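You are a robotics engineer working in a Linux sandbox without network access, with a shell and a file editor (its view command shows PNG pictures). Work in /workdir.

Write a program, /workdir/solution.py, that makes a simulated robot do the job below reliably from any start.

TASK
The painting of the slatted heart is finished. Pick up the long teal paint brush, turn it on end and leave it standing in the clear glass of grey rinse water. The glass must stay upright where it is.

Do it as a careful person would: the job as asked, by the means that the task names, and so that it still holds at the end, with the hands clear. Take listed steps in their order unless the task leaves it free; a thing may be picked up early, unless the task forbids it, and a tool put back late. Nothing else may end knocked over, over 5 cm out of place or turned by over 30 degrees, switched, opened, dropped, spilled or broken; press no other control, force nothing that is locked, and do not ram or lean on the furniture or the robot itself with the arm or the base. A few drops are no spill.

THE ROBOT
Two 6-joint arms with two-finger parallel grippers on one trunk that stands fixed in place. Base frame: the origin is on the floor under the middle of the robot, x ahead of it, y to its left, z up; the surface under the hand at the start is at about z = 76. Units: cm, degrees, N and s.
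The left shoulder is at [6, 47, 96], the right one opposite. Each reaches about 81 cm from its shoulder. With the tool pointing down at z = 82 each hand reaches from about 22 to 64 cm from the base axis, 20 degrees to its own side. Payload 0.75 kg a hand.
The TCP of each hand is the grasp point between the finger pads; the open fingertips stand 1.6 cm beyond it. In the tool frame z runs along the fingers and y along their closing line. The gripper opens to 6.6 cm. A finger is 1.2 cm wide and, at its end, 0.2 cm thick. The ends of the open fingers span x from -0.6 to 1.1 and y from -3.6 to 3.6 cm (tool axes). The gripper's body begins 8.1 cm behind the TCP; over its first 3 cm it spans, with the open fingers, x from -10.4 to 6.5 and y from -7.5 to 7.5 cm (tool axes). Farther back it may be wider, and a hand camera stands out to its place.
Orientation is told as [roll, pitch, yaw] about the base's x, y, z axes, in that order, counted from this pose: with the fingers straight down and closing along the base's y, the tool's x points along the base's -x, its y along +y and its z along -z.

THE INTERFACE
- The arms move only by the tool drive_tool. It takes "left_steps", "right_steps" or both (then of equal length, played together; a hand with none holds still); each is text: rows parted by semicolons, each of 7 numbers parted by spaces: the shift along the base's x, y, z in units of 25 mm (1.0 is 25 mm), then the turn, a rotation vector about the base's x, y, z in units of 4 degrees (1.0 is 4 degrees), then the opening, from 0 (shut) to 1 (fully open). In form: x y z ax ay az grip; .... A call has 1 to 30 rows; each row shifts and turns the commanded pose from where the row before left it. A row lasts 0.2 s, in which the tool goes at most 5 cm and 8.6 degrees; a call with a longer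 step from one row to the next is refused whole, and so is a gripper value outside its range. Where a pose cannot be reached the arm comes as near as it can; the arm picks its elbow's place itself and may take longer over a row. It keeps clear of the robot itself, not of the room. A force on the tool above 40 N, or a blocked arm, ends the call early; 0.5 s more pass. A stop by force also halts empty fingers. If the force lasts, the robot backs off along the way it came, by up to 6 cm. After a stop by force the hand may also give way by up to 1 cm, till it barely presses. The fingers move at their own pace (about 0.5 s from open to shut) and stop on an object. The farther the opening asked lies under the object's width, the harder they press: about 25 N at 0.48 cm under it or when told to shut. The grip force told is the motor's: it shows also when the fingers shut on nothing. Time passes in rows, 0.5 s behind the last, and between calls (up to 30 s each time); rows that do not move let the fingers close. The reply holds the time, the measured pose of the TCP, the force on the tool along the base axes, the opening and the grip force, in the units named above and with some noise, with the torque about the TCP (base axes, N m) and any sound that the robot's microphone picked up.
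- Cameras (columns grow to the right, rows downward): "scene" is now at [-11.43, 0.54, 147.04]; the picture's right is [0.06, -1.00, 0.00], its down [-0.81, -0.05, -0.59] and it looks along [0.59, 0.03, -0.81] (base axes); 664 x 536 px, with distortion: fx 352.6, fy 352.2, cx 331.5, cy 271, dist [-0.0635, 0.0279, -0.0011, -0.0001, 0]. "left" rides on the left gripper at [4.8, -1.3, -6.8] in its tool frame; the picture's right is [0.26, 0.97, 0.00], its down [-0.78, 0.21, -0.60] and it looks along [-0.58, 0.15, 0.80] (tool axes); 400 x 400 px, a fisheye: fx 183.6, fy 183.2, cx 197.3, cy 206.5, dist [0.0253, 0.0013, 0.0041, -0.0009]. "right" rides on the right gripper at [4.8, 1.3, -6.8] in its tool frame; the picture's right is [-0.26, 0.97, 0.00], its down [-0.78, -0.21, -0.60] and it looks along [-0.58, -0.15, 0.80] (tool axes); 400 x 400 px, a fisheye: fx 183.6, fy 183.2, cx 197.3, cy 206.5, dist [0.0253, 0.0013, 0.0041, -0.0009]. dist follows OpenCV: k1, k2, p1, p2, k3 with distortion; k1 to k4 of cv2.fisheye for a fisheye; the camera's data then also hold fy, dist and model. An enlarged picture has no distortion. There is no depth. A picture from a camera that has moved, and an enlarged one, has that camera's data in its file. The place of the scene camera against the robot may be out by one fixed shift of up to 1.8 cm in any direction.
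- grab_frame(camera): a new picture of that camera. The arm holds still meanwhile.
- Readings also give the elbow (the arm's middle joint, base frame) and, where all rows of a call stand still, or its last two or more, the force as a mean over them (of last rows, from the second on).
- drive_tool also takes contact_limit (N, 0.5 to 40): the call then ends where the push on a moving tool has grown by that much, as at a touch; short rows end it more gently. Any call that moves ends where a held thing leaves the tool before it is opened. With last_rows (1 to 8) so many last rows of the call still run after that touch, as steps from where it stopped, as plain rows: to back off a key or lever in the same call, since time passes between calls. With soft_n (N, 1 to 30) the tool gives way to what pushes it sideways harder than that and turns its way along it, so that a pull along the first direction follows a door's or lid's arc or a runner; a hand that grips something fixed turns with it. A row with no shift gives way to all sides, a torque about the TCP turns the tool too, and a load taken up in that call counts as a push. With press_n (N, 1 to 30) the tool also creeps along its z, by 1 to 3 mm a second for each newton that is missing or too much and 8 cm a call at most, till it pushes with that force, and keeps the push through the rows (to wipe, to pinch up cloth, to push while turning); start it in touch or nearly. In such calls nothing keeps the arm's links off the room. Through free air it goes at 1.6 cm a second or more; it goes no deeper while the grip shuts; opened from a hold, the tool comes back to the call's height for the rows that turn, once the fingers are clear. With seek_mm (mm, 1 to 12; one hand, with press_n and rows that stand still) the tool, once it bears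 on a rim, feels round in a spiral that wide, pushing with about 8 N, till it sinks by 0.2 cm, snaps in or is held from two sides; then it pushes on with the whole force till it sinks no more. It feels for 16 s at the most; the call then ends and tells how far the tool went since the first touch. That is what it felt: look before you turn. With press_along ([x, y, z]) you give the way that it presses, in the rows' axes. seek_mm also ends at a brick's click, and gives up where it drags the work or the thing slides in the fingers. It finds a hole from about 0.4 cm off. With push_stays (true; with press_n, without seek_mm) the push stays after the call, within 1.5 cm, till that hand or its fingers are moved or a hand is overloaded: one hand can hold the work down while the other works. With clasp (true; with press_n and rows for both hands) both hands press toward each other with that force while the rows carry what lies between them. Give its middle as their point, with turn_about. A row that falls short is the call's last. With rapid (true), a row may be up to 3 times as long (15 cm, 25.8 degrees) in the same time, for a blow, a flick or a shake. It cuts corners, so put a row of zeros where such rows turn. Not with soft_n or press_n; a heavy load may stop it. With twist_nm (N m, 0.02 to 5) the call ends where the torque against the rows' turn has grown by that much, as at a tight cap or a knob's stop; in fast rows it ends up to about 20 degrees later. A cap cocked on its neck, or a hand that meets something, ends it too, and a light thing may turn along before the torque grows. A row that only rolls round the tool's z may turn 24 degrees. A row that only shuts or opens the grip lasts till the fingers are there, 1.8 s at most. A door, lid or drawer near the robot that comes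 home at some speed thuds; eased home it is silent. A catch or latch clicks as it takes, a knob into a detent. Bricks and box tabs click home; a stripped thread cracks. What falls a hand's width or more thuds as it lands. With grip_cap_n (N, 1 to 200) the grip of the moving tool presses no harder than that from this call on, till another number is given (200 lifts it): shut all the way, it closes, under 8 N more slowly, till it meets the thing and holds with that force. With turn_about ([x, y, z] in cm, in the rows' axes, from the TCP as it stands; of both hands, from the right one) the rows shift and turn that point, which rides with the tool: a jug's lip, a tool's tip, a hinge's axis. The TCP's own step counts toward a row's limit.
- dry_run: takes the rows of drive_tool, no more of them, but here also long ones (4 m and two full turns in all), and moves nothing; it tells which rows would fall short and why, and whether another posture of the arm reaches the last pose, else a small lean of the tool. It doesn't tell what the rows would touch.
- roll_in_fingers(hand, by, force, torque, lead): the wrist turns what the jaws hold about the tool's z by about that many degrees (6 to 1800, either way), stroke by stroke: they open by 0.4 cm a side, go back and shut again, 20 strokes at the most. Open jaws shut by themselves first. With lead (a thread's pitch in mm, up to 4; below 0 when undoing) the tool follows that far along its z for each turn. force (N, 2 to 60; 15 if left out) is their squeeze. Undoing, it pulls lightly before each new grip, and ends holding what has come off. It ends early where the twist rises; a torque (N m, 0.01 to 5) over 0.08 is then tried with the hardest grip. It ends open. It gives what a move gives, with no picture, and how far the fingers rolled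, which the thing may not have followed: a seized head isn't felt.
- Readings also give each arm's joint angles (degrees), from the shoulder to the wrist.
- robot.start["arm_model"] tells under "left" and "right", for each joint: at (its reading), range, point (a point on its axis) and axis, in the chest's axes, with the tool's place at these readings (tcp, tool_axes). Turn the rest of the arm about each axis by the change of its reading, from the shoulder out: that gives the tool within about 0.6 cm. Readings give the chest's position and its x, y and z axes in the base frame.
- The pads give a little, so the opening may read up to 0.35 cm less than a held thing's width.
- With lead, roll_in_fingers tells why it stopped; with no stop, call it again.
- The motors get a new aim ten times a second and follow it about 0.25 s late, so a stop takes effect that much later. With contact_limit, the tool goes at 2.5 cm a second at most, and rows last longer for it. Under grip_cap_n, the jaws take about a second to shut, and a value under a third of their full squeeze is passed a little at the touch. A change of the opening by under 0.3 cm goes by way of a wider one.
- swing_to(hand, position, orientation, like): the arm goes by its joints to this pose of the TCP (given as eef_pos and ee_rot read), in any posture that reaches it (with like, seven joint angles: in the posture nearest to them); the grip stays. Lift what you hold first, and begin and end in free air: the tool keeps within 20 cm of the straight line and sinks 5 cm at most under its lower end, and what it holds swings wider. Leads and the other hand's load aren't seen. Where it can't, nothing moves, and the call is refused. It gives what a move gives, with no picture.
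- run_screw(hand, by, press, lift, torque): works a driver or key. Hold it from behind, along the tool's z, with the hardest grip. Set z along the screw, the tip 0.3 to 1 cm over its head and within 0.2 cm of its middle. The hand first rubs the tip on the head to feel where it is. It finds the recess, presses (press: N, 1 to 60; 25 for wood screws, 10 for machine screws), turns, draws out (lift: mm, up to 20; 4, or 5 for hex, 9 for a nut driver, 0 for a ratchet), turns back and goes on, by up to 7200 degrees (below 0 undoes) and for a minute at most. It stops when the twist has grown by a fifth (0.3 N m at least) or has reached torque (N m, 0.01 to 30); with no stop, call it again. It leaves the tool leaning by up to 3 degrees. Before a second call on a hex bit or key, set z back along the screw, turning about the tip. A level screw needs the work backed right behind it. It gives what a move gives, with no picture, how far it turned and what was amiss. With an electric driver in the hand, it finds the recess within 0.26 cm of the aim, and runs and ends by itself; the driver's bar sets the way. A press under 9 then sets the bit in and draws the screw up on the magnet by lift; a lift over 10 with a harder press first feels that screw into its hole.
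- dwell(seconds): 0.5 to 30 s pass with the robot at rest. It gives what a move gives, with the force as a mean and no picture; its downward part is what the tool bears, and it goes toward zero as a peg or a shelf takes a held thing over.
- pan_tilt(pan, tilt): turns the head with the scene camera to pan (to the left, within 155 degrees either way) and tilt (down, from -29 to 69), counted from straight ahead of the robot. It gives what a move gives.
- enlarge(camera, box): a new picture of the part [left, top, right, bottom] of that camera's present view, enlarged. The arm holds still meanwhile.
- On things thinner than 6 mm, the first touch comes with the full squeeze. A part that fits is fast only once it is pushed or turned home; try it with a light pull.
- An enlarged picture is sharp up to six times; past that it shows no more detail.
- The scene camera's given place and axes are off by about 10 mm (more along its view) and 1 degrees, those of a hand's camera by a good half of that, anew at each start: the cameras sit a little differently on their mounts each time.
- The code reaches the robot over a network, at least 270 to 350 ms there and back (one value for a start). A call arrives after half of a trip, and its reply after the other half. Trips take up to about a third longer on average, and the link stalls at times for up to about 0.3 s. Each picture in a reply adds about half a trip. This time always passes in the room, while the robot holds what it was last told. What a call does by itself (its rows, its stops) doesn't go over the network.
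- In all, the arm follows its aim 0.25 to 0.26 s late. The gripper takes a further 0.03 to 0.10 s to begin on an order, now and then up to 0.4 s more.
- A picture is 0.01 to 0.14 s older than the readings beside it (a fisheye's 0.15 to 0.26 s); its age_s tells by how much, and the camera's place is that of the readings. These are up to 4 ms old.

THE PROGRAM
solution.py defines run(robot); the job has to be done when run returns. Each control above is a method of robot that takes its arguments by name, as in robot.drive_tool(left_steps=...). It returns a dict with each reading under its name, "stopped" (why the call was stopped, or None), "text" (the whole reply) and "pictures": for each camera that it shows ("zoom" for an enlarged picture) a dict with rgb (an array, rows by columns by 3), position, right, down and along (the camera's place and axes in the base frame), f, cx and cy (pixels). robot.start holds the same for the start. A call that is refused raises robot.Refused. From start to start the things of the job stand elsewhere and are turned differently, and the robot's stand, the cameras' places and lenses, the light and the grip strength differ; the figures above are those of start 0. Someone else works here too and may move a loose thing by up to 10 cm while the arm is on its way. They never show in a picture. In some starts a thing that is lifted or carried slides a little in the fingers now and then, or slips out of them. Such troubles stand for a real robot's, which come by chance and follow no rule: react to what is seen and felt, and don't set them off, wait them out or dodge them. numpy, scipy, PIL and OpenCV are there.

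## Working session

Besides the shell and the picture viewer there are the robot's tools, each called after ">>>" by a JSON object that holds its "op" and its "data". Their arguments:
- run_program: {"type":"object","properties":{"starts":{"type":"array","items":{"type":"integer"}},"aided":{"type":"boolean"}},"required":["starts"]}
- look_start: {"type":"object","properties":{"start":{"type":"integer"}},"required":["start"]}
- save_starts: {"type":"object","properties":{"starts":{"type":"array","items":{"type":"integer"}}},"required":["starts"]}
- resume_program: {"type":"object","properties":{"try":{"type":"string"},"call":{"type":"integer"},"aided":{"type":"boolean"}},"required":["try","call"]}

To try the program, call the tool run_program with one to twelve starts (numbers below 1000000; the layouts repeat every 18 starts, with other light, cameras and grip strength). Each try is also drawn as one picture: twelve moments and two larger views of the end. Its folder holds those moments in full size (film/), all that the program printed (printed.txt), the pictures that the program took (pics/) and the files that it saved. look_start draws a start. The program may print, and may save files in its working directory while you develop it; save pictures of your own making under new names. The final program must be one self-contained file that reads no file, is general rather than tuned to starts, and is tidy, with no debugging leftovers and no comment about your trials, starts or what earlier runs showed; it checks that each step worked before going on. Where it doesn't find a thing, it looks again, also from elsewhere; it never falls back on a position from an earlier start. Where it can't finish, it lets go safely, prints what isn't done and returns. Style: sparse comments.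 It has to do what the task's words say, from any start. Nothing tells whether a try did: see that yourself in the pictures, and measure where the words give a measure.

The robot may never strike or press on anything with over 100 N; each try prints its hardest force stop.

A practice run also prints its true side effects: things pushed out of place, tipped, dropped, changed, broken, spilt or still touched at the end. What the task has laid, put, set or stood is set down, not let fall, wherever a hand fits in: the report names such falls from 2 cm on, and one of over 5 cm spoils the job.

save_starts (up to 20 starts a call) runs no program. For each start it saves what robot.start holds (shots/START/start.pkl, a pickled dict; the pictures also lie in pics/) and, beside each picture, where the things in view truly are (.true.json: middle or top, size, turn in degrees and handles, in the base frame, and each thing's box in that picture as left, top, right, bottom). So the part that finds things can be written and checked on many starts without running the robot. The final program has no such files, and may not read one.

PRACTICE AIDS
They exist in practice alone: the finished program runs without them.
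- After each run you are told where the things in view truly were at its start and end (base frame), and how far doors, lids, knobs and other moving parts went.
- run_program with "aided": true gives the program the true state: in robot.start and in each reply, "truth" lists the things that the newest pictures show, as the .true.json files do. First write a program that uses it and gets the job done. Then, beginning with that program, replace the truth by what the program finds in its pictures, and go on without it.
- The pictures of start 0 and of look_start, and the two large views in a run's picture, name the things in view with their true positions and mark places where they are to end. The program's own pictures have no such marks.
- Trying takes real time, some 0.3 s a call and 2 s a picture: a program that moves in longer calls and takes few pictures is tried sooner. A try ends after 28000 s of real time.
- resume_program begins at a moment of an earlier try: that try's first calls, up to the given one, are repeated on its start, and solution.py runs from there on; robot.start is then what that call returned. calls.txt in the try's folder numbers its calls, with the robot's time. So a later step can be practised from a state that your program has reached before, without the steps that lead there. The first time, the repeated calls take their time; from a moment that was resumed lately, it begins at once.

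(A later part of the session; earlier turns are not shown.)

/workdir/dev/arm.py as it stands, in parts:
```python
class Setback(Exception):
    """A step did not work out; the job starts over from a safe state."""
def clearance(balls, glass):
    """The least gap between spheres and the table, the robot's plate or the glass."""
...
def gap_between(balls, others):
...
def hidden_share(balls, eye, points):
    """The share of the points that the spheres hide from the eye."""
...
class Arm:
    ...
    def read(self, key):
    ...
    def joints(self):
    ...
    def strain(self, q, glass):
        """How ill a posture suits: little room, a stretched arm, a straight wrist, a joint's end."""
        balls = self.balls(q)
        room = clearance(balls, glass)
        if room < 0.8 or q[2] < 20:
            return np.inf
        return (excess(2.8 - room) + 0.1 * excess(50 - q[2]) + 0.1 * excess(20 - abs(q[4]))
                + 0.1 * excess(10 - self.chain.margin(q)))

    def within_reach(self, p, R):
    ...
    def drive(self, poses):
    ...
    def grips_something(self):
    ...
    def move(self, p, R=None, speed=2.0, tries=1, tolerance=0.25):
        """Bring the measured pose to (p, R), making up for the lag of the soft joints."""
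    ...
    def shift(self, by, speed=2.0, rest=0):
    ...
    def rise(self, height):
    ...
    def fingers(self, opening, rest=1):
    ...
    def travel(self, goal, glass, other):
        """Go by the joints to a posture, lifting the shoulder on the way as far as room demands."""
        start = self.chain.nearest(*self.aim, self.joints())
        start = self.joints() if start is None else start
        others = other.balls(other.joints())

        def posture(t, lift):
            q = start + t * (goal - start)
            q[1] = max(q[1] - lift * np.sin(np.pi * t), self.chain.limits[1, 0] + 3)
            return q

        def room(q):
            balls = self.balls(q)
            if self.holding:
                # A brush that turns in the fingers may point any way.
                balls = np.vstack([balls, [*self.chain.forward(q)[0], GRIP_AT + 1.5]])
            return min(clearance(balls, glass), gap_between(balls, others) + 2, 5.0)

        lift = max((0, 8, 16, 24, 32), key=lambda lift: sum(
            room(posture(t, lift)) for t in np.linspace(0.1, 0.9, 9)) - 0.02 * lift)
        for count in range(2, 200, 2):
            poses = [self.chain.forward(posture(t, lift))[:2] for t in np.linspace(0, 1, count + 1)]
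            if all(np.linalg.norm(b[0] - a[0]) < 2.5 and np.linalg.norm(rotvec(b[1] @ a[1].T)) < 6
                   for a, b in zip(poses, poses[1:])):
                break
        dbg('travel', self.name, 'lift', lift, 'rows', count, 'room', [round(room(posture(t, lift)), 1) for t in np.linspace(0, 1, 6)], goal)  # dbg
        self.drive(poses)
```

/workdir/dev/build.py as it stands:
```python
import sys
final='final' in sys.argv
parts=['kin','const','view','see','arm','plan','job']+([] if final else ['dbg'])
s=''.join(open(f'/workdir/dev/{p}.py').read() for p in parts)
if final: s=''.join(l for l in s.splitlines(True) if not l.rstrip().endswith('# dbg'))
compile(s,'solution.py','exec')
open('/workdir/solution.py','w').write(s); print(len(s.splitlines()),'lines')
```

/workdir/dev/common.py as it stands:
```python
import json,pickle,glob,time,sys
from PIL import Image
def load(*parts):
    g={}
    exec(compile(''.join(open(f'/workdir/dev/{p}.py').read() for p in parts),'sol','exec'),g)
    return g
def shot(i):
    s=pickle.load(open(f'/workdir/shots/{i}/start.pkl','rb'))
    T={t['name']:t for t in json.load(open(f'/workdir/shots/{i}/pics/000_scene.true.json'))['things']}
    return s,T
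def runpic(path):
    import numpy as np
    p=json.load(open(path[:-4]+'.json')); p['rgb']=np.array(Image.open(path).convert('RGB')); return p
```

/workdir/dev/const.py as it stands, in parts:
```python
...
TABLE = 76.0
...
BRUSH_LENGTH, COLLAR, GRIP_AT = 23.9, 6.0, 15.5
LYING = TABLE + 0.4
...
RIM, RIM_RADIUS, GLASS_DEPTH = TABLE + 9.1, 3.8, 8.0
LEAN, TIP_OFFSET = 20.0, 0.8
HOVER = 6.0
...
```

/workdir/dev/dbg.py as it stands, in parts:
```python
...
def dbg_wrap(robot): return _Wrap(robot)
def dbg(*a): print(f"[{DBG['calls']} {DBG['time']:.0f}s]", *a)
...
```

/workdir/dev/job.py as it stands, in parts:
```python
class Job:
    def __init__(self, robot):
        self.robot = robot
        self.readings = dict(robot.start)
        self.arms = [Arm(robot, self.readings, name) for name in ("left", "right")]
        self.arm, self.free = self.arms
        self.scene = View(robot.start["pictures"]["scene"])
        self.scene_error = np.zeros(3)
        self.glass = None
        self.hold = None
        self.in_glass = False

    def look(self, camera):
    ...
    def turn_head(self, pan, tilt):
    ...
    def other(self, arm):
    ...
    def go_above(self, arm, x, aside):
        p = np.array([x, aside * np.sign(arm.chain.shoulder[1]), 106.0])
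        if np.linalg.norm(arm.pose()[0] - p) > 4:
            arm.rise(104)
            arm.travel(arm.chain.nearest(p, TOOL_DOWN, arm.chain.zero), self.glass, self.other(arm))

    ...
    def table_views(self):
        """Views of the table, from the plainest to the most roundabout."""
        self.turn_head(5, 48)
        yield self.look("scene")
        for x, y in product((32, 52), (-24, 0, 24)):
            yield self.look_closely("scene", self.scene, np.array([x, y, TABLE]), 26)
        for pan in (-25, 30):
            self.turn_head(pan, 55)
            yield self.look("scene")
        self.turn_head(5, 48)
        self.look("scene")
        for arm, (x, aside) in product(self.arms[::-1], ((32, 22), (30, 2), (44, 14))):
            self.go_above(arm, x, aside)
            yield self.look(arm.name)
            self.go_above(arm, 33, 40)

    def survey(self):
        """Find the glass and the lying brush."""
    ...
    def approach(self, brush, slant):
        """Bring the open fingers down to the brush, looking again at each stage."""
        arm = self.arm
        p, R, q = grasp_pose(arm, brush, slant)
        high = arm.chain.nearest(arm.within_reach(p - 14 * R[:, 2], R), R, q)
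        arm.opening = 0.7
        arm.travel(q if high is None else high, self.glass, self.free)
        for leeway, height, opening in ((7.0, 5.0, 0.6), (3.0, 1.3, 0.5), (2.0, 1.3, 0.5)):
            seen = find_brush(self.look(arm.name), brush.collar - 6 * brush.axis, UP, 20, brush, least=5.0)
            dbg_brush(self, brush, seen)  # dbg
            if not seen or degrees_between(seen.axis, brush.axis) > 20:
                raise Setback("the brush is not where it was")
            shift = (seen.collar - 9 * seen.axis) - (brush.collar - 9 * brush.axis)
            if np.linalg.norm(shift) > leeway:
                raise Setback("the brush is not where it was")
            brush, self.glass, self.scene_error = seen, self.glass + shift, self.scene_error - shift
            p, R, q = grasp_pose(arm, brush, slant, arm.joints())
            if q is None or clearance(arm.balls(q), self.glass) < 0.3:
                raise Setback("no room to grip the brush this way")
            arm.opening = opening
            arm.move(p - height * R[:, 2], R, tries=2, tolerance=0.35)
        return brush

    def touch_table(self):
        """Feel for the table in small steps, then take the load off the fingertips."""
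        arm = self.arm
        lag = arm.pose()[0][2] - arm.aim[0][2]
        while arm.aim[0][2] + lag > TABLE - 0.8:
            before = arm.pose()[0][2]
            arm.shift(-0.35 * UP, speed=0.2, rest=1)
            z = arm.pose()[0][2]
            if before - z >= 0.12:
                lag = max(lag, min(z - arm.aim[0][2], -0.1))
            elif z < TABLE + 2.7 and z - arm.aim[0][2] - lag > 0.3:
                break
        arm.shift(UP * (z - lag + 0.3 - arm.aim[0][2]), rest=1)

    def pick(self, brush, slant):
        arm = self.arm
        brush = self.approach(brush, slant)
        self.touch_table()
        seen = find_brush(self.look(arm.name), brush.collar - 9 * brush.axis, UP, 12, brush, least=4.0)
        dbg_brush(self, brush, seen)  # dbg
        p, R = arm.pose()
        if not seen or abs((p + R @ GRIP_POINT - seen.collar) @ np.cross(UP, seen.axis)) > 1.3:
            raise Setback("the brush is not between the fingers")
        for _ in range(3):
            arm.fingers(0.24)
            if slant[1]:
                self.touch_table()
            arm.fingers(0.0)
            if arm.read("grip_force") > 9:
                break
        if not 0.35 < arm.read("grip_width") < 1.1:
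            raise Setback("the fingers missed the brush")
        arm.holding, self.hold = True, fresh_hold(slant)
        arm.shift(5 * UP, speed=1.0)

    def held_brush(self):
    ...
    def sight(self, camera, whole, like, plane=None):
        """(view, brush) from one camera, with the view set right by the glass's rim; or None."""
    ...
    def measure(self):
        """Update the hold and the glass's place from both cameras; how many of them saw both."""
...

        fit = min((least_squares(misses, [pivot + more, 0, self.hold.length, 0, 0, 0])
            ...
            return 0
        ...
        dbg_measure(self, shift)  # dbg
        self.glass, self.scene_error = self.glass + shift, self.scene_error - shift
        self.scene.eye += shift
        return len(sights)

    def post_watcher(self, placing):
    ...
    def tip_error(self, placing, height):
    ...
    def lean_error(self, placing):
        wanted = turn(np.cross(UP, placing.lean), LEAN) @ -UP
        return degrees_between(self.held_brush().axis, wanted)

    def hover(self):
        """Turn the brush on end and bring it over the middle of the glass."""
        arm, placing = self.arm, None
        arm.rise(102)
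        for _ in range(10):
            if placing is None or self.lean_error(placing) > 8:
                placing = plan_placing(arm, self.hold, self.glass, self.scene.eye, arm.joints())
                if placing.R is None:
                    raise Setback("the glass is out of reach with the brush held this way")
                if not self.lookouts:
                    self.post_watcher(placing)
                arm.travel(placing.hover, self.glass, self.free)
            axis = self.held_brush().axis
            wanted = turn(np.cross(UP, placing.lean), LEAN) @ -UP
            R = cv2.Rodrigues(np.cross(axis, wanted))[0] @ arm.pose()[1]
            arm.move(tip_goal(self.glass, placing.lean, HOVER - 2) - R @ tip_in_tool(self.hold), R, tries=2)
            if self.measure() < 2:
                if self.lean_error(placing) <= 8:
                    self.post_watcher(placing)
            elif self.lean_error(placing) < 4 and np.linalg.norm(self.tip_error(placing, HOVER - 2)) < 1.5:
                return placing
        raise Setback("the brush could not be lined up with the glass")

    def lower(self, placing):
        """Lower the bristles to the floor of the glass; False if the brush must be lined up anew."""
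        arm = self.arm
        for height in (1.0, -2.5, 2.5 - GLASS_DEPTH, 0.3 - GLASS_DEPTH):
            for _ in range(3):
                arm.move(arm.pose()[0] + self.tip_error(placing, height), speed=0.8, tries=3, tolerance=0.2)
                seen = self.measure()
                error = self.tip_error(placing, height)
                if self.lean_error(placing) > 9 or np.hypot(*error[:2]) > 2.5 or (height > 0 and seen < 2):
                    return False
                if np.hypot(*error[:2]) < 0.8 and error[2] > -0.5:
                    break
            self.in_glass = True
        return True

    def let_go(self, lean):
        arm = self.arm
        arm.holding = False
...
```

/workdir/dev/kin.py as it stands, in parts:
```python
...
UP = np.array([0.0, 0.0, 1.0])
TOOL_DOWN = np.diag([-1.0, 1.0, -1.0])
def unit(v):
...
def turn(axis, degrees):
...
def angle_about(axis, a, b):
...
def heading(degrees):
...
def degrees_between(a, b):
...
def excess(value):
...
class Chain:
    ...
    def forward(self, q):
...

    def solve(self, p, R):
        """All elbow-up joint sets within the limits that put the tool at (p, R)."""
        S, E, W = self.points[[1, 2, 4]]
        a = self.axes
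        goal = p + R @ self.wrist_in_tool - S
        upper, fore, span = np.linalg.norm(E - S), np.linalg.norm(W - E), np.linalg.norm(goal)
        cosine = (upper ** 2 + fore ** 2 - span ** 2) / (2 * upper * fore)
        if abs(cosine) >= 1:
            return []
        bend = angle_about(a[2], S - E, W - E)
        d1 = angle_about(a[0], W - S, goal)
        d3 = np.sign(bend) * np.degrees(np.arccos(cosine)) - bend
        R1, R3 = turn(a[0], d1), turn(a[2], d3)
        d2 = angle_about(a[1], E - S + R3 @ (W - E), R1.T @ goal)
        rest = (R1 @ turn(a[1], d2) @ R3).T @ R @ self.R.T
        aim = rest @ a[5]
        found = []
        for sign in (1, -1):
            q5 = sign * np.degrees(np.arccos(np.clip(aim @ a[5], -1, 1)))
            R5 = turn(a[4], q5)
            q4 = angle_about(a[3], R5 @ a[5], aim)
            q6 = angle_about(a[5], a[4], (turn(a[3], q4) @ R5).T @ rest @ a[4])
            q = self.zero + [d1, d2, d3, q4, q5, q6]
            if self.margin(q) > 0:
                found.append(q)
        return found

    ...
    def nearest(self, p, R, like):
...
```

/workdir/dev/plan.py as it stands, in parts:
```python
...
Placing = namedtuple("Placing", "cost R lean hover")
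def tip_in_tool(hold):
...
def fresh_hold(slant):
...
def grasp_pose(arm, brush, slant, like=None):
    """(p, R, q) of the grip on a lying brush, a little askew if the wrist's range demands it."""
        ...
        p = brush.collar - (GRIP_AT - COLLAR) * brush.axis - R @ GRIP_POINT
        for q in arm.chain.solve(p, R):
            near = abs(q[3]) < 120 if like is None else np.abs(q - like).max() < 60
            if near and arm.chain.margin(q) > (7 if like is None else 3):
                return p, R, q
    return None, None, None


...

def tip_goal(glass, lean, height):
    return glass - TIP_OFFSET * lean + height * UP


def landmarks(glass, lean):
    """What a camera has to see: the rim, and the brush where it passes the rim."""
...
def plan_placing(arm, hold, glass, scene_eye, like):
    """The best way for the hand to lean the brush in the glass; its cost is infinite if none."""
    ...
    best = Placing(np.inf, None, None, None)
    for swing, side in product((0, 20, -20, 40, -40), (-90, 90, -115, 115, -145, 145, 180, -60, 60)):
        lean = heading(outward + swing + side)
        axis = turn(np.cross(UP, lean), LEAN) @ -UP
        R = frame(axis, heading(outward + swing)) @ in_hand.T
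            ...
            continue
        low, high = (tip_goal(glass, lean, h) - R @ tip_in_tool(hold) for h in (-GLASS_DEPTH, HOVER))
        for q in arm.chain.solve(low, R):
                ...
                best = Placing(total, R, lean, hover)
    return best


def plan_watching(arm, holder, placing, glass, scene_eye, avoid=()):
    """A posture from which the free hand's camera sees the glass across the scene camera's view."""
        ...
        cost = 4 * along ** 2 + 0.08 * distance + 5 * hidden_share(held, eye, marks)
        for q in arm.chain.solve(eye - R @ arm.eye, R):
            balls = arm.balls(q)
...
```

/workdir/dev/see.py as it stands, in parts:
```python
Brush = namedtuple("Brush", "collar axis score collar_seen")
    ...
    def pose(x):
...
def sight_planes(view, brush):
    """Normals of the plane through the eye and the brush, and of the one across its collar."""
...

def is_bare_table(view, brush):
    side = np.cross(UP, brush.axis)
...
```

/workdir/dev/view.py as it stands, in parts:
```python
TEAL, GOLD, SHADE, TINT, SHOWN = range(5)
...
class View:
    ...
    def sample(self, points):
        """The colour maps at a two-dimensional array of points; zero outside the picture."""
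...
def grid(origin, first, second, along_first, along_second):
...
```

View /tmp/m.png

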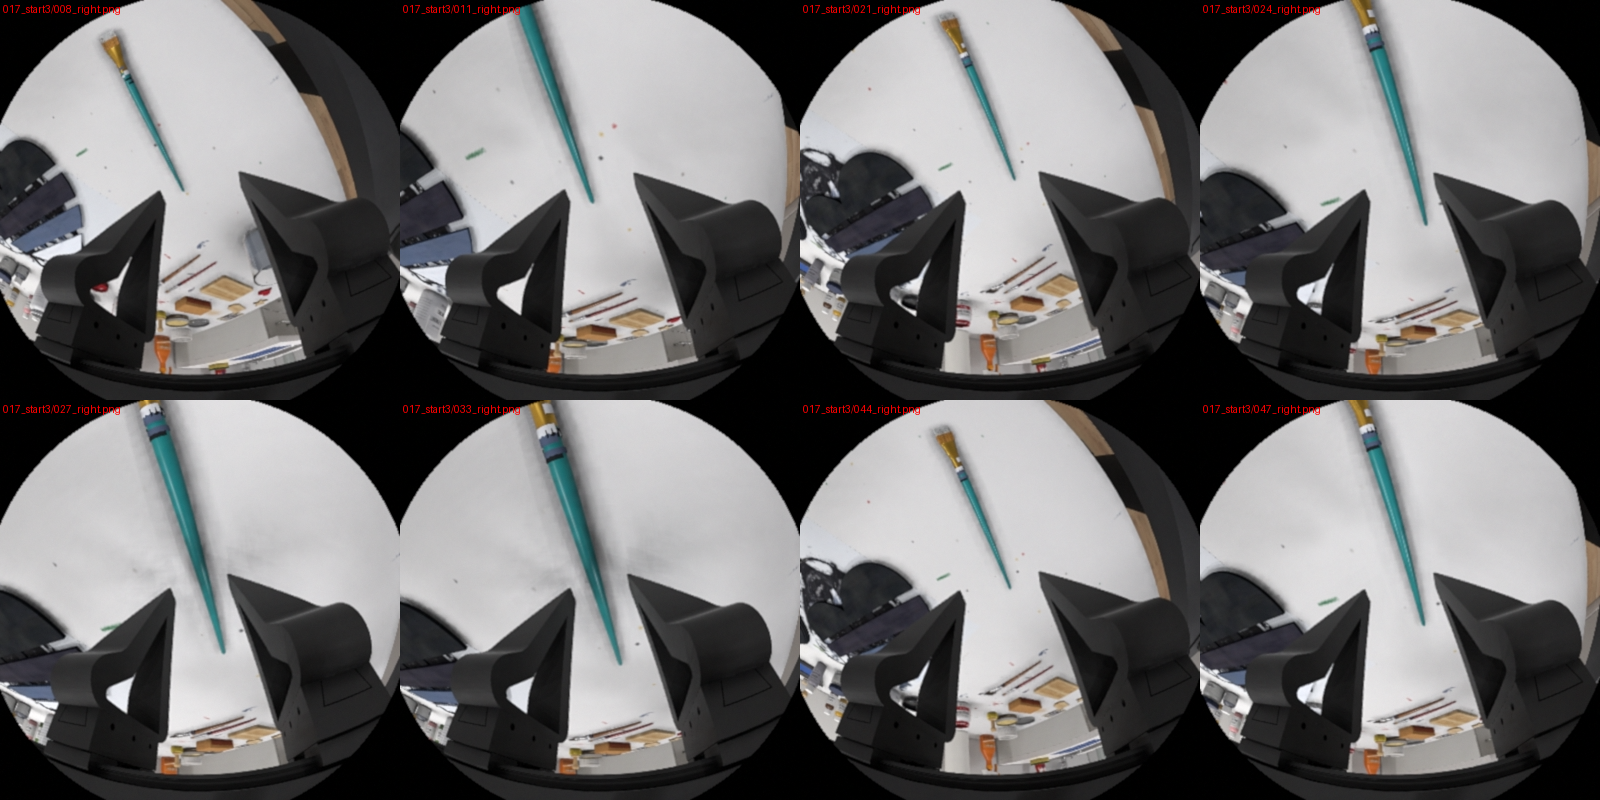

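```bash
cd /workdir; python3 - <<'E'
s=open('/workdir/dev/job.py').read()
a=s.index("    def touch_table(self):"); b=s.index("    def pick(self")
s=s[:a]+'''    def touch_table(self):
        """Feel for the table in small steps, then take the load off the fingertips."""
        arm, lag = self.arm, None
        step = max(arm.pose()[0][2] - TABLE - 2.5, 0.35)
        for _ in range(16):
            before = arm.pose()[0][2]
            arm.shift(-step * UP, speed=0.4, rest=1)
            z, step = arm.pose()[0][2], 0.35
            # Friction holds the arm back too, so a stall counts only once it has been sinking freely.
            if before - z > 0.2:
                lag = z - arm.aim[0][2]
            elif lag is not None and z - arm.aim[0][2] > lag + (0.45 if z < TABLE + 2.2 else 0.9):
                arm.shift(UP * (z - lag + 0.3 - arm.aim[0][2]), rest=1)
                return
        raise Setback("the fingers did not find the table")

'''+s[b:]
s=s.replace("((7.0, 5.0, 0.6), (3.0, 1.3, 0.5), (2.0, 1.3, 0.5))","((7.0, 6.0, 0.6), (3.0, 2.4, 0.5))")
s=s.replace("""            if slant[1]:
                self.touch_table()
""","""            if slant[1]:
                arm.shift(-0.8 * UP, rest=1)
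                arm.shift(0.6 * UP)
""")
open('/workdir/dev/job.py','w').write(s)
E
python3 dev/build.py
```

```text
1028 lines
```

>>> {"op": "run_program", "data": {"starts": [3], "aided": true}}

```text
start 3: the program crashed; ended at 52 s after 26 calls; force stops 0; side effects: teal brush is still touched; teal brush does not stay where it was left; picture: runs/018_start3/film.png
truly, at the start (base frame, cm): teal flat brush middle [37.0, -18.7, 76.4], turned -116.0 degrees; rinse glass middle [40.3, 10.6, 80.6], turned 13.0 degrees; pine plaque middle [58.0, 22.0, 76.6], turned -90.0 degrees; fine brush middle [59.9, 9.1, 76.4], turned -2.0 degrees; small wooden heart middle [52.9, 36.0, 76.3], turned -80.0 degrees; wide brush middle [61.0, 4.6, 76.5], turned 2.0 degrees
truly, at the end (base frame, cm): teal flat brush middle [46.8, 1.1, 106.3], turned -171.0 degrees; rinse glass middle [40.3, 10.6, 80.6], turned 13.0 degrees; small wooden heart middle [52.9, 36.0, 76.3], turned -80.0 degrees; pine plaque middle [58.0, 22.0, 76.6], turned -90.0 degrees; fine brush middle [59.9, 9.1, 76.4], turned -2.0 degrees; wide brush middle [61.0, 4.6, 76.5], turned 2.0 degrees; wooden star middle [59.3, 42.6, 76.3], turned -70.0 degrees; wooden tag middle [66.0, 37.0, 76.3], turned -102.0 degrees; sanding block middle [70.0, 20.0, 77.4], turned -85.0 degrees; white paint lid middle [73.4, -10.3, 76.6], turned -90.0 degrees
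 look [ 37.18 -20.28  76.4 ] -107.8 score 15.9 False lateral 0.39 ([37.0, -18.7, 76.4], -116.0)
[20 34s]    mv right [ 38.98 -15.94  77.48] lag [-0.16 -0.4   0.16] [ 0.  1. -0.] F [4.1, 3.8, 2.3] w 1.63 0.0 [43, 36, 94, 0, 50, -28] 
[21 36s]    mv right [ 38.95 -15.94  77.46] lag [-0.19 -0.4   0.14] [ 0.  1. -0.] F [0.4, 1.0, 2.6] w 0.6 33.1 [43, 36, 94, 0, 50, -28] 
[22 38s]    mv right [ 38.39 -16.4   80.76] lag [-0.75 -0.86 -1.56] [-1.  2. -0.] F [-0.6, -0.8, -9.1] w 0.6 32.8 [43, 32, 94, 0, 57, -28] 
[23 41s]    mv right [ 39.05 -15.58 102.35] lag [-0.09 -0.04 -1.65] [-1.  2.  0.] F [0.3, 0.8, -7.7] w 0.6 33.1 [44, 21, 68, 0, 93, -28] 
[23 41s] travel left lift 0 rows 20 room [5.0, 5.0, 5.0, 5.0, 5.0, 5.0] [   7.19   -9.61  123.64   55.09   65.31 -100.6 ]
[24 46s]    mv left [ 35.5   28.39 102.39] lag [-0.05  0.13  0.92] [-0.  1. -1.] F [1.2, -0.6, 7.1] w 6.6 0.0 [7, -10, 122, 54, 68, -99] 
[25 46s] travel right lift 8 rows 22 room [5.0, 5.0, 5.0, 5.0, 5.0, np.float64(3.6)] [ 52.62  26.62  92.23 -11.82 -29.33  30.28]
[26 51s]    mv right [ 46.62   1.67 109.11] lag [ 2.8  -4.13  3.45] [-21.  -1.  -6.] F [2.1, 1.6, 5.7] w 0.6 32.8 [50, 19, 86, 9, 2, -3] 
Setback: right arm stopped: it fell short
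Traceback (most recent call last):
  File "solution.py", line 986, in run
    job.attempt()
    ~~~~~~~~~~~^^
  File "solution.py", line 977, in attempt
    if not self.stand_in_glass():
           ~~~~~~~~~~~~~~~~~~~^^
  File "solution.py", line 945, in stand_in_glass
    placing = self.hover()
  File "solution.py", line 887, in hover
    arm.travel(placing.hover, self.glass, self.free)
    ~~~~~~~~~~^^^^^^^^^^^^^^^^^^^^^^^^^^^^^^^^^^^^^^
  File "solution.py", line 556, in travel
    self.drive(poses)
    ~~~~~~~~~~^^^^^^^
  File "solution.py", line 492, in drive
    raise Setback(f"{self.name} arm stopped: {reply['stopped'] or 'it fell short'}")
<run_path>.Setback: right arm stopped: it fell short

During handling of the above exception, another exception occurred:

Traceback (most recent call last):
  File "solution.py", line 991, in run
    job.recover()
    ~~~~~~~~~~~^^
  File "solution.py", line 960, in recover
    self.lay_down()
    ~~~~~~~~~~~~~^^
  File "solution.py", line 954, in lay_down
    raise NotImplementedError
NotImplementedError
```

```bash
cd /workdir; grep -E "upright|above" runs/014_start6/printed.txt | grep -v pic | cut -c1-220; wc -l dev/{kin,const,view,see,arm,plan,job}.py; python3 - <<'E'
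s=open('/workdir/dev/kin.py').read()
a=s.index("    def solve(self"); 
s=s[:a]+'''    def solve(self, p, R):
        """The joints that put the tool at (p, R), elbow up and wrist bent its usual way; or None."""
        S, E, W = self.points[[1, 2, 4]]
        a = self.axes
        goal = p + R @ self.wrist_in_tool - S
        upper, fore, span = np.linalg.norm([E - S, W - E, goal], axis=1)
        cosine = (upper ** 2 + fore ** 2 - span ** 2) / (2 * upper * fore)
        if abs(cosine) >= 1:
            return None
        bend = angle_about(a[2], S - E, W - E)
        d1 = angle_about(a[0], W - S, goal)
        d3 = np.sign(bend) * np.degrees(np.arccos(cosine)) - bend
        R1, R3 = turn(a[0], d1), turn(a[2], d3)
        d2 = angle_about(a[1], E - S + R3 @ (W - E), R1.T @ goal)
        rest = (R1 @ turn(a[1], d2) @ R3).T @ R @ self.R.T
        q5 = degrees_between(rest @ a[5], a[5])
        R5 = turn(a[4], q5)
        q4 = angle_about(a[3], R5 @ a[5], rest @ a[5])
        q6 = angle_about(a[5], a[4], (turn(a[3], q4) @ R5).T @ rest @ a[4])
        q = self.zero + [d1, d2, d3, q4, q5, q6]
        return q if self.margin(q) > 0 else None

    def margin(self, q):
        return min((q - self.limits[:, 0]).min(), (self.limits[:, 1] - q).min())
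'''
open('/workdir/dev/kin.py','w').write(s)

s=open('/workdir/dev/arm.py').read()
s=s.replace('''        balls = self.balls(q)
        room = clearance(balls, glass)
        if room < 0.8 or q[2] < 20:
            return np.inf
        return (excess(2.8 - room) + 0.1 * excess(50 - q[2]) + 0.1 * excess(20 - abs(q[4]))
''','''        if q is None or q[2] < 20 or q[4] < 15:
            return np.inf
        room = clearance(self.balls(q), glass)
        if room < 0.8:
            return np.inf
        return (excess(2.8 - room) + 0.1 * excess(50 - q[2]) + 0.08 * excess(30 - q[4])
''')
s=s.replace('''        start = self.chain.nearest(*self.aim, self.joints())
        start = self.joints() if start is None else start
''','''        start = self.chain.solve(*self.aim)
        if start is None or np.abs(start - self.joints()).max() > 30:
            start = self.joints()
''')
s=s.replace("poses = [self.chain.forward(posture(t, lift))[:2] for t in np.linspace(0, 1, count + 1)]\n","poses = [self.chain.forward(posture(t, lift))[:2] for t in np.linspace(0, 1, count + 1)]\n")
open('/workdir/dev/arm.py','w').write(s)

s=open('/workdir/dev/plan.py').read()
s=s.replace('''        for q in arm.chain.solve(p, R):
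            near = abs(q[3]) < 120 if like is None else np.abs(q - like).max() < 60
            if near and arm.chain.margin(q) > (7 if like is None else 3):
                return p, R, q
''','''        q = arm.chain.solve(p, R)
        if q is not None and arm.chain.margin(q) > (7 if like is None else 3):
            if like is None or np.abs(q - like).max() < 70:
                return p, R, q
''')
a=s.index("        low, high = (tip_goal"); b=s.index("    return best\n\n\ndef plan_watching")
s=s[:a]+'''        low, hover = (arm.chain.solve(tip_goal(glass, lean, height) - R @ tip_in_tool(hold), R)
                      for height in (-GLASS_DEPTH, HOVER))
        cost += arm.strain(low, glass) + 0.5 * arm.strain(hover, glass)
        if cost < best.cost and np.abs(hover - low).max() < 70:
            cost += 5 * hidden_share(arm.balls(low), scene_eye, landmarks(glass, lean))
            cost += 0.003 * np.abs(hover - like).sum()
            if cost < best.cost:
                best = Placing(cost, R, lean, hover)
'''+s[b:]
s=s.replace("product((0, 20, -20, 40, -40), (-90, 90, -115, 115, -145, 145, 180, -60, 60))","product((0, 15, -15, 30, -30, 45, -45), (-90, 90, -115, 115, -145, 145, 180, -60, 60))")
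a=s.index("        for q in arm.chain.solve(eye - R @ arm.eye, R):")
s=s[:a]+'''        q = arm.chain.solve(eye - R @ arm.eye, R)
        cost += arm.strain(q, glass)
        if cost < least:
            balls = arm.balls(q)
            room = gap_between(balls, swept)
            cost += 0.5 * excess(7 - room) + 0.01 * abs(q[3]) + 5 * hidden_share(balls, scene_eye, marks)
            cost += sum(3 * excess(1 - np.abs(q - tried).max() / 30) for tried in avoid)
            if room > 2 and cost < least:
                best, least = q, cost
    return best
'''
open('/workdir/dev/plan.py','w').write(s)
s=open('/workdir/dev/job.py').read()
s=s.replace("arm.chain.nearest(p, TOOL_DOWN, arm.chain.zero)","arm.chain.solve(p, TOOL_DOWN)")
s=s.replace("arm.chain.nearest(arm.within_reach(p - 14 * R[:, 2], R), R, q)","arm.chain.solve(arm.within_reach(p - 14 * R[:, 2], R), R)")
open('/workdir/dev/job.py','w').write(s)
E
python3 /tmp/t3.py
```

```text
36.1 upright35 right p [29.14 -2.97 99.88] err [ 0.15  0.14 -1.75] [-1.8  1.3 -0. ] F [8.5, 13.1, -4.4] w 0.62 29.2 q [62.2, 4.7, 128.0, -0.4, -27.6, 25.4] lead [0.1, -2.0, 0.1, 0.4, -0.3, -0.7] None
37.9 upright35 right p [ 26.71  -4.12 102.34] err [ 0.27  0.3  -1.66] [-1.8  1.4 -0.2] F [8.4, 13.7, -5.7] w 0.62 28.7 q [64.3, 3.5, 135.0, 0.4, -46.1, 0.2] lead [0.0, -2.1, 0.3, -0.4, -0.5, -0.2] None
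41.4 above right p [ 37.01   4.38 102.94] err [-0.37 -0.14 -0.89] [-1.2  0.5  0. ] F [-9.9, -12.6, 0.7] w 0.62 29.1 q [56.2, 21.4, 106.4, -13.7, -37.3, 32.7] lead [-0.4, -0.1, -1.0, -0.4, -0.2, 0.5] None
  118 dev/kin.py
   20 dev/const.py
   76 dev/view.py
  191 dev/see.py
  151 dev/arm.py
   97 dev/plan.py
  339 dev/job.py
  992 total
0 0.8s right (0, 0) 0.0 1.8 [23, 41, 84, 0, 55, 111] hover [48, 50, 49, 109, 27, -91] lean [ 1.  -0.3] z [ 0.3  1.  -0. ] watch [-7, -1, 114, 52, 76, -107] [-7, 27, 17] [ 0.1 -0.8 -0.6]
1 1.0s right (0, 0) 0.0 1.1 [45, 41, 84, 0, 55, 86] hover [45, 48, 54, 101, 46, -86] lean [ 1. -0.] z [ 0.  1. -0.] watch [-11, -12, 121, 47, 82, -106] [-9, 33, 20] [ 0.1 -0.7 -0.7]
2 0.9s right (0, 0) 0.0 0.7 [43, 36, 94, 0, 50, -141] hover [49, 36, 76, 127, 34, -112] lean [ 1.  -0.3] z [ 0.3  1.  -0. ] watch [0, -11, 125, 54, 71, -104] [-7, 27, 17] [ 0.1 -0.8 -0.6]
3 0.9s right (0, 0) 0.0 0.8 [44, 36, 94, 0, 50, -20] hover [43, 41, 66, 106, 48, -93] lean [ 1. -0.] z [ 0.  1. -0.] watch [15, -27, 138, 55, 49, -84] [-14, 24, 17] [ 0.3 -0.7 -0.6]
4 1.5s right (0, 0) 0.0 0.8 [57, 39, 89, 0, 53, -48] hover [58, 43, 63, 120, 30, -104] lean [ 1.  -0.1] z [0.1 1.  0. ] watch [-20, -45, 149, 51, 81, -99] [-14, 24, 17] [ 0.3 -0.7 -0.6]
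5 1.2s right (0, 0) 0.0 0.6 [57, 35, 96, 0, 49, -97] hover [43, 34, 79, 110, 51, -100] lean [1. 0.] z [-0.  1. -0.] watch [-1, -21, 128, 49, 75, -98] [-9, 33, 20] [ 0.1 -0.7 -0.7]
6 1.2s right (0, 0) 0.0 1.4 [50, 31, 104, 0, 45, 165] hover [46, 31, 85, 112, 53, -103] lean [1.  0.1] z [-0.1  1.  -0. ] watch [-2, -31, 136, 48, 78, -97] [-9, 33, 20] [ 0.1 -0.7 -0.7]
7 1.5s right (0, 0) 0.0 0.9 [53, 35, 96, 0, 49, -21] hover [47, 40, 68, 123, 31, -107] lean [ 1.  -0.3] z [0.3 1.  0. ] watch [0, -4, 117, 53, 71, -104] [-7, 27, 17] [ 0.1 -0.8 -0.6]
8 1.6s right (0, 0) 0.0 0.7 [57, 39, 88, 0, 53, -55] hover [40, 41, 67, 106, 49, -94] lean [ 1.  -0.1] z [ 0.1  1.  -0. ] watch [8, -5, 119, 55, 65, -100] [-7, 27, 17] [ 0.1 -0.8 -0.6]
9 1.1s left (0, 0) 0.0 0.9 [55, 34, 98, 0, 48, -154] hover [0, 4, 127, 135, 51, -128] lean [0.6 0.8] z [ 0.8 -0.6  0. ] watch [42, 26, 64, 33, 60, -50] [-11, -41, 23] [ 0.1  0.7 -0.7]
10 1.1s right (0, 0) 0.0 1.2 [39, 48, 70, 0, 62, 118] hover [43, 41, 66, 98, 66, -89] lean [1.  0.3] z [-0.3  1.  -0. ] watch [0, -29, 134, 48, 76, -96] [-9, 33, 20] [ 0.1 -0.7 -0.7]
11 1.3s right (0, 0) 0.0 0.8 [54, 29, 107, 0, 44, -42] hover [47, 33, 81, 129, 35, -115] lean [ 1.  -0.3] z [ 0.3  1.  -0. ] watch [5, -10, 124, 55, 67, -101] [-7, 27, 17] [ 0.1 -0.8 -0.6]
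12 1.2s right (0, 0) 0.0 1.2 [40, 42, 81, 0, 57, 130] hover [43, 44, 61, 104, 47, -91] lean [ 1. -0.] z [ 0.  1. -0.] watch [-7, -13, 121, 48, 79, -103] [-9, 33, 20] [ 0.1 -0.7 -0.7]
13 0.9s right (0, 0) 0.0 0.7 [44, 22, 121, 0, 37, -164] hover [48, 28, 89, 132, 38, -119] lean [ 1.  -0.3] z [ 0.3  1.  -0. ] watch [9, -15, 129, 55, 64, -99] [-7, 27, 17] [ 0.1 -0.8 -0.6]
14 0.7s right (-12, 7) 1.7 2.3 [41, 59, 49, 5, 59, -51] hover [34, 42, 79, 124, 75, -112] lean [ 1.  -0.3] z [-0.   0.9  0.3] watch [19, -2, 116, 56, 57, -92] [-7, 27, 17] [ 0.1 -0.8 -0.6]
15 1.1s right (0, 0) 0.0 1.3 [46, 36, 94, 0, 50, 127] hover [42, 46, 57, 102, 47, -88] lean [ 1.  -0.1] z [ 0.1  1.  -0. ] watch [3, -5, 118, 54, 69, -102] [-7, 27, 17] [ 0.1 -0.8 -0.6]
16 1.0s right (0, 0) 0.0 1.2 [44, 36, 94, 0, 50, 94] hover [55, 28, 89, 112, 54, -105] lean [1.  0.2] z [-0.2  1.   0. ] watch [68, -63, 154, 2, 40, -2] [-14, 24, 17] [ 0.3 -0.7 -0.6]
17 0.5s right (12, 0) 1.1 6.4 [49, 23, 121, 10, 25, 150] hover [62, 56, 44, 129, 28, -130] lean [-0.1 -1. ] z [0.1 1.  0.1] watch [-44, -26, 138, 45, 92, -120] [-14, 24, 17] [ 0.3 -0.7 -0.6]
```

```bash
cd /workdir; python3 - <<'E'
s=open('/workdir/dev/job.py').read()
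s=s.replace('''        self.glass, self.scene_error = self.glass + shift, self.scene_error - shift
        self.scene.eye += shift
''','''        self.glass = self.glass + shift
''')
s=s.replace('''        self.glass = None
        self.hold = None
        self.in_glass = False
''','''        self.glass = self.hold = self.lean = self.watcher = self.overview = self.picked = None
        self.lookouts = []
''')
s=s.replace('''        self.turn_head(5, 48)
        yield self.look("scene")
''','''        self.turn_head(5, 48)
        self.overview = self.look("scene")
        yield self.overview
''',1)
s=s.replace("arm.holding, self.hold = True, fresh_hold(slant)","arm.holding, self.hold, self.picked = True, fresh_hold(slant), brush")
a=s.index("    def hover(self):"); 
s=s[:a]+'''    def hover(self):
        """Turn the brush on end and bring it over the middle of the glass."""
        arm, placing, planned_for = self.arm, None, self.glass
        arm.rise(102)
        for _ in range(10):
            moved = np.linalg.norm(self.glass - planned_for) > 5
            if placing is None or moved or self.lean_error(placing) > 8:
                placing = plan_placing(arm, self.hold, self.glass, self.scene.eye, arm.joints())
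                if placing.R is None:
                    raise Setback("the glass is out of reach with the brush held this way")
                if moved or not self.lookouts:
                    self.lookouts, planned_for = [], self.glass
                    self.post_watcher(placing)
                self.lean = placing.lean
                arm.travel(placing.hover, self.glass, self.free)
            R = cv2.Rodrigues(np.cross(self.held_brush().axis, leaning(placing.lean)))[0] @ arm.pose()[1]
            arm.move(tip_goal(self.glass, placing.lean, HOVER - 2) - R @ tip_in_tool(self.hold), R, tries=2)
            if self.measure() < 2:
                if self.lean_error(placing) <= 8:
                    self.post_watcher(placing)
            elif self.lean_error(placing) < 4 and np.linalg.norm(self.tip_error(placing, HOVER - 2)) < 2:
                return placing
        raise Setback("the brush could not be lined up with the glass")

    def lower(self, placing):
        """Lower the bristles to the floor of the glass; False if the brush must be lined up anew."""
        arm = self.arm
        for height in (1.5, -2.5, 2.5 - GLASS_DEPTH, 0.3 - GLASS_DEPTH):
            for _ in range(3):
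                arm.move(arm.pose()[0] + self.tip_error(placing, height), speed=0.8, tries=3, tolerance=0.25)
                seen = self.measure()
                error = self.tip_error(placing, height)
                if self.lean_error(placing) > 9 or np.hypot(*error[:2]) > 2.5 or (height > 0 and seen < 2):
                    return False
                if np.hypot(*error[:2]) < 0.8 and error[2] > -0.5:
                    break
        return True

    def let_go(self):
        """Ease the brush onto the rim, then draw the fingers back from it."""
        arm = self.arm
        arm.holding = False
        for opening in (0.2, 0.35, 0.55, 0.8, 1.0):
            if opening > arm.opening:
                arm.fingers(opening, rest=2)
        _, R = arm.pose()
        arm.shift(1.2 * R[:, 1] * (R[:, 1] @ self.lean), speed=0.6)
        arm.shift(12 * unit(-R[:, 2] + UP * excess(0.2 + R[2, 2])), speed=1.2)
        arm.rise(106)

    def stands_in_glass(self):
        """Whether two views show the brush rising steeply from inside the rim."""
        axis = leaning(self.lean, 32)
        like = Brush(self.glass + 3.2 * self.lean + 3 * axis, axis, 0.0, False)
        for _ in range(2):
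            sights = [self.sight("scene", self.scene, like), self.sight(self.free.name, self.watcher, like)]
            if all(sights):
                normals = np.array([sight_planes(*s)[0] for s in sights])
                offsets = [n @ (view.eye - self.glass) for n, (view, _) in zip(normals, sights)]
                crossing = np.linalg.lstsq(normals[:, :2], offsets, rcond=None)[0]
                axis = unit(np.cross(*normals))
                dbg('final crossing', crossing.round(2), 'lean', np.degrees(np.arccos(abs(axis[2]))).round(1))  # dbg
                if np.hypot(*crossing) < RIM_RADIUS + 0.5 and abs(axis[2]) > 0.65:
                    return True
        return False

    def stand_brush(self):
        self.lookouts = []
        for _ in range(3):
            if self.lower(self.hover()):
                return self.let_go()
            self.arm.shift((RIM + GRIP_AT + HOVER + 1 - self.arm.pose()[0][2]) * UP, speed=1.0)
        raise Setback("the brush could not be lowered into the glass")

    def spare_spot(self, slant):
        """A bare place on the table from which the better placed hand can take the brush."""
        taker = min(self.arms, key=lambda arm: plan_placing(
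            arm, fresh_hold((0, 0)), self.glass, self.scene.eye, arm.joints()).cost)
        best, least = self.picked, np.inf
        for x, y, yaw in product((32, 38, 44), range(-24, 25, 6), range(0, 360, 45)):
            axis = heading(yaw)
            spot = Brush(np.array([x, y, LYING]) + 6 * axis, axis, 0.0, False)
            line = spot.collar - np.linspace(-COLLAR, BRUSH_LENGTH - COLLAR, 9)[:, None] * axis
            cost = excess(14 - np.linalg.norm((line - self.glass)[:, :2], axis=1).min())
            cost += 0.03 * np.hypot(x - 40, y) + 0.5 * excess(28 - line[:, 0].min())
            if cost < least and is_bare_table(self.overview, spot, self.picked):
                p, R, q = grasp_pose(self.arm, spot, slant)
                cost += self.arm.strain(q, self.glass) + taker.strain(grasp_pose(taker, spot, (0, 0))[2], self.glass)
                if cost < least and self.arm.chain.solve(p + GRIP_AT * (UP + axis), R) is not None:
                    best, least = spot, cost
        return best

    def lay_down(self):
        """Lay the brush on the table, on an arc about its tip in case it has turned in the fingers."""
        arm = self.arm
        slant = (min(np.degrees(np.arctan2(self.hold.axis[2], self.hold.axis[0])), 0.0), 0.0)
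        arm.rise(104)
        spot = self.spare_spot(slant)
        p, R, _ = grasp_pose(arm, spot, slant)
        if p is None:
            raise Setback("there is no place to lay the brush down")
        self.go_above(self.free, 33, 40)
        radius = self.hold.length + 1.5
        arc = [arm.within_reach(p + 2 * UP + radius * (np.sin(a) * UP + (1 - np.cos(a)) * spot.axis), R)
               for a in np.radians(np.linspace(85, 0, 18))]
        arm.travel(arm.chain.solve(arc[0], R), self.glass, self.free)
        arm.drive([(point, R) for point in arc[1:]])
        self.touch_table()
        arm.holding = False
        arm.fingers(0.4, rest=2)

    def free_hands(self):
        """From any state, get both hands empty, open and raised."""
        arm = self.arm
        if arm.holding and arm.grips_something():
            self.lay_down()
        elif self.lean is not None and np.linalg.norm((arm.pose()[0] - self.glass)[:2]) < 10:
            self.let_go()
        arm.holding = False
        if arm.opening < 1:
            arm.fingers(max(arm.opening, 0.4))
            arm.rise(104)
            arm.fingers(1.0)

    def attempt(self):
        self.free_hands()
        if self.lean is not None and self.stands_in_glass():
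            return
        self.lean = None
        brush = self.survey()
        choices = list(self.choices(brush))
        if not choices:
            raise Setback("the brush lies out of reach")
        cost, _, self.arm, slant = min(choices, key=lambda choice: choice[:2])
        self.free = self.other(self.arm)
        dbg('plan', self.arm.name, slant, cost)  # dbg
        self.pick(brush, slant)
        if cost == np.inf:
            raise Setback("the brush has to be laid nearer to the other hand")
        self.stand_brush()
        if not self.stands_in_glass():
            raise Setback("the brush is not seen standing in the glass")


def run(robot):
    robot = dbg_wrap(robot)  # dbg
    job = Job(robot)
    for _ in range(8):
        try:
            job.attempt()
            print("The brush stands in the glass.")
            return
        except (Setback, robot.Refused) as trouble:
            print(f"Setback: {trouble}")
    try:
        job.free_hands()
    except (Setback, robot.Refused) as trouble:
        print(f"Setback: {trouble}")
    print("Not done: the brush does not stand in the glass.")
'''
s=s.replace('''        wanted = turn(np.cross(UP, placing.lean), LEAN) @ -UP
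        return degrees_between(self.held_brush().axis, wanted)
''','''        return degrees_between(self.held_brush().axis, leaning(placing.lean))
''')
open('/workdir/dev/job.py','w').write(s)
s=open('/workdir/dev/plan.py').read()
s=s.replace("axis = turn(np.cross(UP, lean), LEAN) @ -UP","axis = leaning(lean)")
s=s.replace("def tip_goal(",'''def leaning(lean, degrees=LEAN):
    """The way the bristles point when the handle leans towards `lean`."""
    return turn(np.cross(UP, lean), degrees) @ -UP


def tip_goal(''')
open('/workdir/dev/plan.py','w').write(s)
s=open('/workdir/dev/see.py').read()
a=s.index("def is_bare_table")
s=s[:a]+'''def is_bare_table(view, spot, removed):
    """Whether the view shows white table all round a spot, but for a brush since removed."""
    points = grid(spot.collar, spot.axis, np.cross(UP, spot.axis), np.arange(-21, 10, 0.5), np.arange(-5, 5, 0.5))
    maps = view.sample(points)
    bare = (maps[SHADE] > max(0.75 * np.percentile(maps[SHADE], 80), 0.55)) & (maps[TINT] < 0.1)
    offset = points - removed.collar
    covered = (np.abs(offset @ np.cross(UP, removed.axis)) < 3) & (np.abs(offset @ removed.axis + 6) < 14)
    return (bare | covered & (maps[SHADE] > 0.3)).mean() > 0.98
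'''
open('/workdir/dev/see.py','w').write(s)
E
python3 dev/build.py
```

```text
1069 lines
```

>>> {"op": "run_program", "data": {"starts": [3], "aided": true}}

```text
start 3: the program ran to its end; ended at 112 s after 67 calls; force stops 0; side effects: none; picture: runs/019_start3/film.png
truly, at the start (base frame, cm): teal flat brush middle [37.0, -18.7, 76.4], turned -116.0 degrees; rinse glass middle [40.3, 10.6, 80.6], turned 13.0 degrees; pine plaque middle [58.0, 22.0, 76.6], turned -90.0 degrees; fine brush middle [59.9, 9.1, 76.4], turned -2.0 degrees; small wooden heart middle [52.9, 36.0, 76.3], turned -80.0 degrees; wide brush middle [61.0, 4.6, 76.5], turned 2.0 degrees
truly, at the end (base frame, cm): teal flat brush middle [44.4, 11.8, 86.7], turned -161.0 degrees; rinse glass middle [40.3, 10.6, 80.6], turned 13.0 degrees; small wooden heart middle [52.9, 36.0, 76.3], turned -80.0 degrees; wide brush middle [61.0, 4.6, 76.5], turned 2.0 degrees; fine brush middle [59.9, 9.1, 76.4], turned -2.0 degrees; pine plaque middle [58.0, 22.0, 76.6], turned -90.0 degrees; wooden star middle [59.3, 42.6, 76.3], turned -70.0 degrees; white paint lid middle [73.4, -10.3, 76.6], turned -90.0 degrees; sanding block middle [70.0, 20.0, 77.4], turned -85.0 degrees; wooden tag middle [66.0, 37.0, 76.3], turned -102.0 degrees
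[ 3.61 -2.31 -1.56] [-0.  0.] (14.5, True)
[52 89s]   sight left f 322 rim [ 2.58  0.37 -1.1 ] [-0.05 -0.03] (16.8, True)
[52 89s]   fit cost 1.4 n 2
[52 89s] measure tip [-0.67  0.   -5.63] axis [-0.32  0.01 -0.95] hold [0.99 0.08 0.07] 14.89 G [38.93 11.71 85.15] centre err [-0.3   0.06 -0.53] foot [79.7, 102.9] glass [40.3, 10.6, 80.6] 0
[53 93s]    mv right [42.87 10.31 91.3 ] lag [ 0.01 -0.25 -0.34] [-0.  1.  0.] F [-4.0, -4.6, 5.1] w 0.62 33.3 [46, 53, 71, 116, 51, -117] 
[54 94s]    mv right [42.82 10.31 91.27] lag [-0.12 -0.25 -0.68] [-0.  1.  1.] F [-5.0, -4.2, 2.8] w 0.62 33.2 [46, 53, 71, 116, 51, -117] 
[55 95s]    mv right [42.75 10.29 91.22] lag [-0.32 -0.26 -1.07] [-0.  1.  1.] F [-5.4, -5.3, 1.4] w 0.62 33.2 [46, 53, 71, 116, 51, -117] 
[56 95s]   sight scene f 1657 rim [ 3.68 -2.31 -1.6 ] [-0.  0.] (9.8, True)
[57 95s]   sight left f 301 rim [ 2.62  0.38 -1.15] [-0.05 -0.03] (11.6, True)
[57 95s]   fit cost 1.5 n 2
[57 95s] measure tip [-1.04 -0.09 -7.94] axis [-0.33  0.   -0.94] hold [0.99 0.08 0.07] 14.85 G [38.83 11.68 85.08] centre err [-0.25  0.07 -0.48] foot [77.3, 100.5] glass [40.3, 10.6, 80.6] 0
[58 98s]    mv right [42.72 10.29 91.17] lag [-0.35 -0.26 -1.12] [-1.  1.  1.] F [-4.7, -6.1, 0.1] w 1.35 0.0 [45, 53, 71, 115, 51, -116] 
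[59 100s]    mv right [42.83 10.33 91.28] lag [-0.24 -0.22 -1.01] [-0.  1.  1.] F [0.4, 0.3, 1.6] w 2.32 0.1 [45, 53, 71, 116, 51, -116] 
[60 101s]    mv right [42.82 10.32 91.25] lag [-0.25 -0.23 -1.04] [-0.  1.  1.] F [-2.1, -2.5, 1.0] w 3.62 0.0 [45, 53, 71, 116, 51, -116] 
[61 103s]    mv right [42.81 10.28 91.23] lag [-0.26 -0.27 -1.06] [-0.  1.  1.] F [-3.2, -3.8, 1.3] w 5.27 0.0 [45, 53, 71, 116, 51, -116] 
[62 104s]    mv right [42.78 10.28 91.19] lag [-0.29 -0.27 -1.1 ] [-0.  1.  1.] F [-5.2, -3.6, -0.1] w 6.59 0.0 [45, 53, 71, 115, 51, -116] 
[63 105s]    mv right [43.69 10.39 91.48] lag [-0.5  -0.15 -0.51] [-0.  1.  1.] F [-13.9, -14.2, 6.0] w 6.59 0.0 [45, 54, 68, 114, 51, -114] 
[64 108s]    mv right [44.12 -1.24 92.29] lag [-0.1  -0.01 -2.06] [-1.  2.  0.] F [13.4, 9.7, -9.2] w 6.59 0.1 [34, 41, 92, 112, 62, -122] 
[65 110s]    mv right [ 44.18  -1.13 105.65] lag [-0.04  0.1  -2.35] [-1.  3.  1.] F [0.0, -0.4, -6.4] w 6.59 0.1 [34, 27, 88, 101, 57, -100] 
[66 110s]   sight scene f 1657 rim [ 3.82 -2.26 -1.57] [-0.  0.] (14.7, False)
[67 110s]   sight left f 298 rim [ 2.73  0.48 -1.07] [-0.05 -0.04] (16.4, False)
[67 110s] final crossing [3.   0.82] lean 38.0
The brush stands in the glass.
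```

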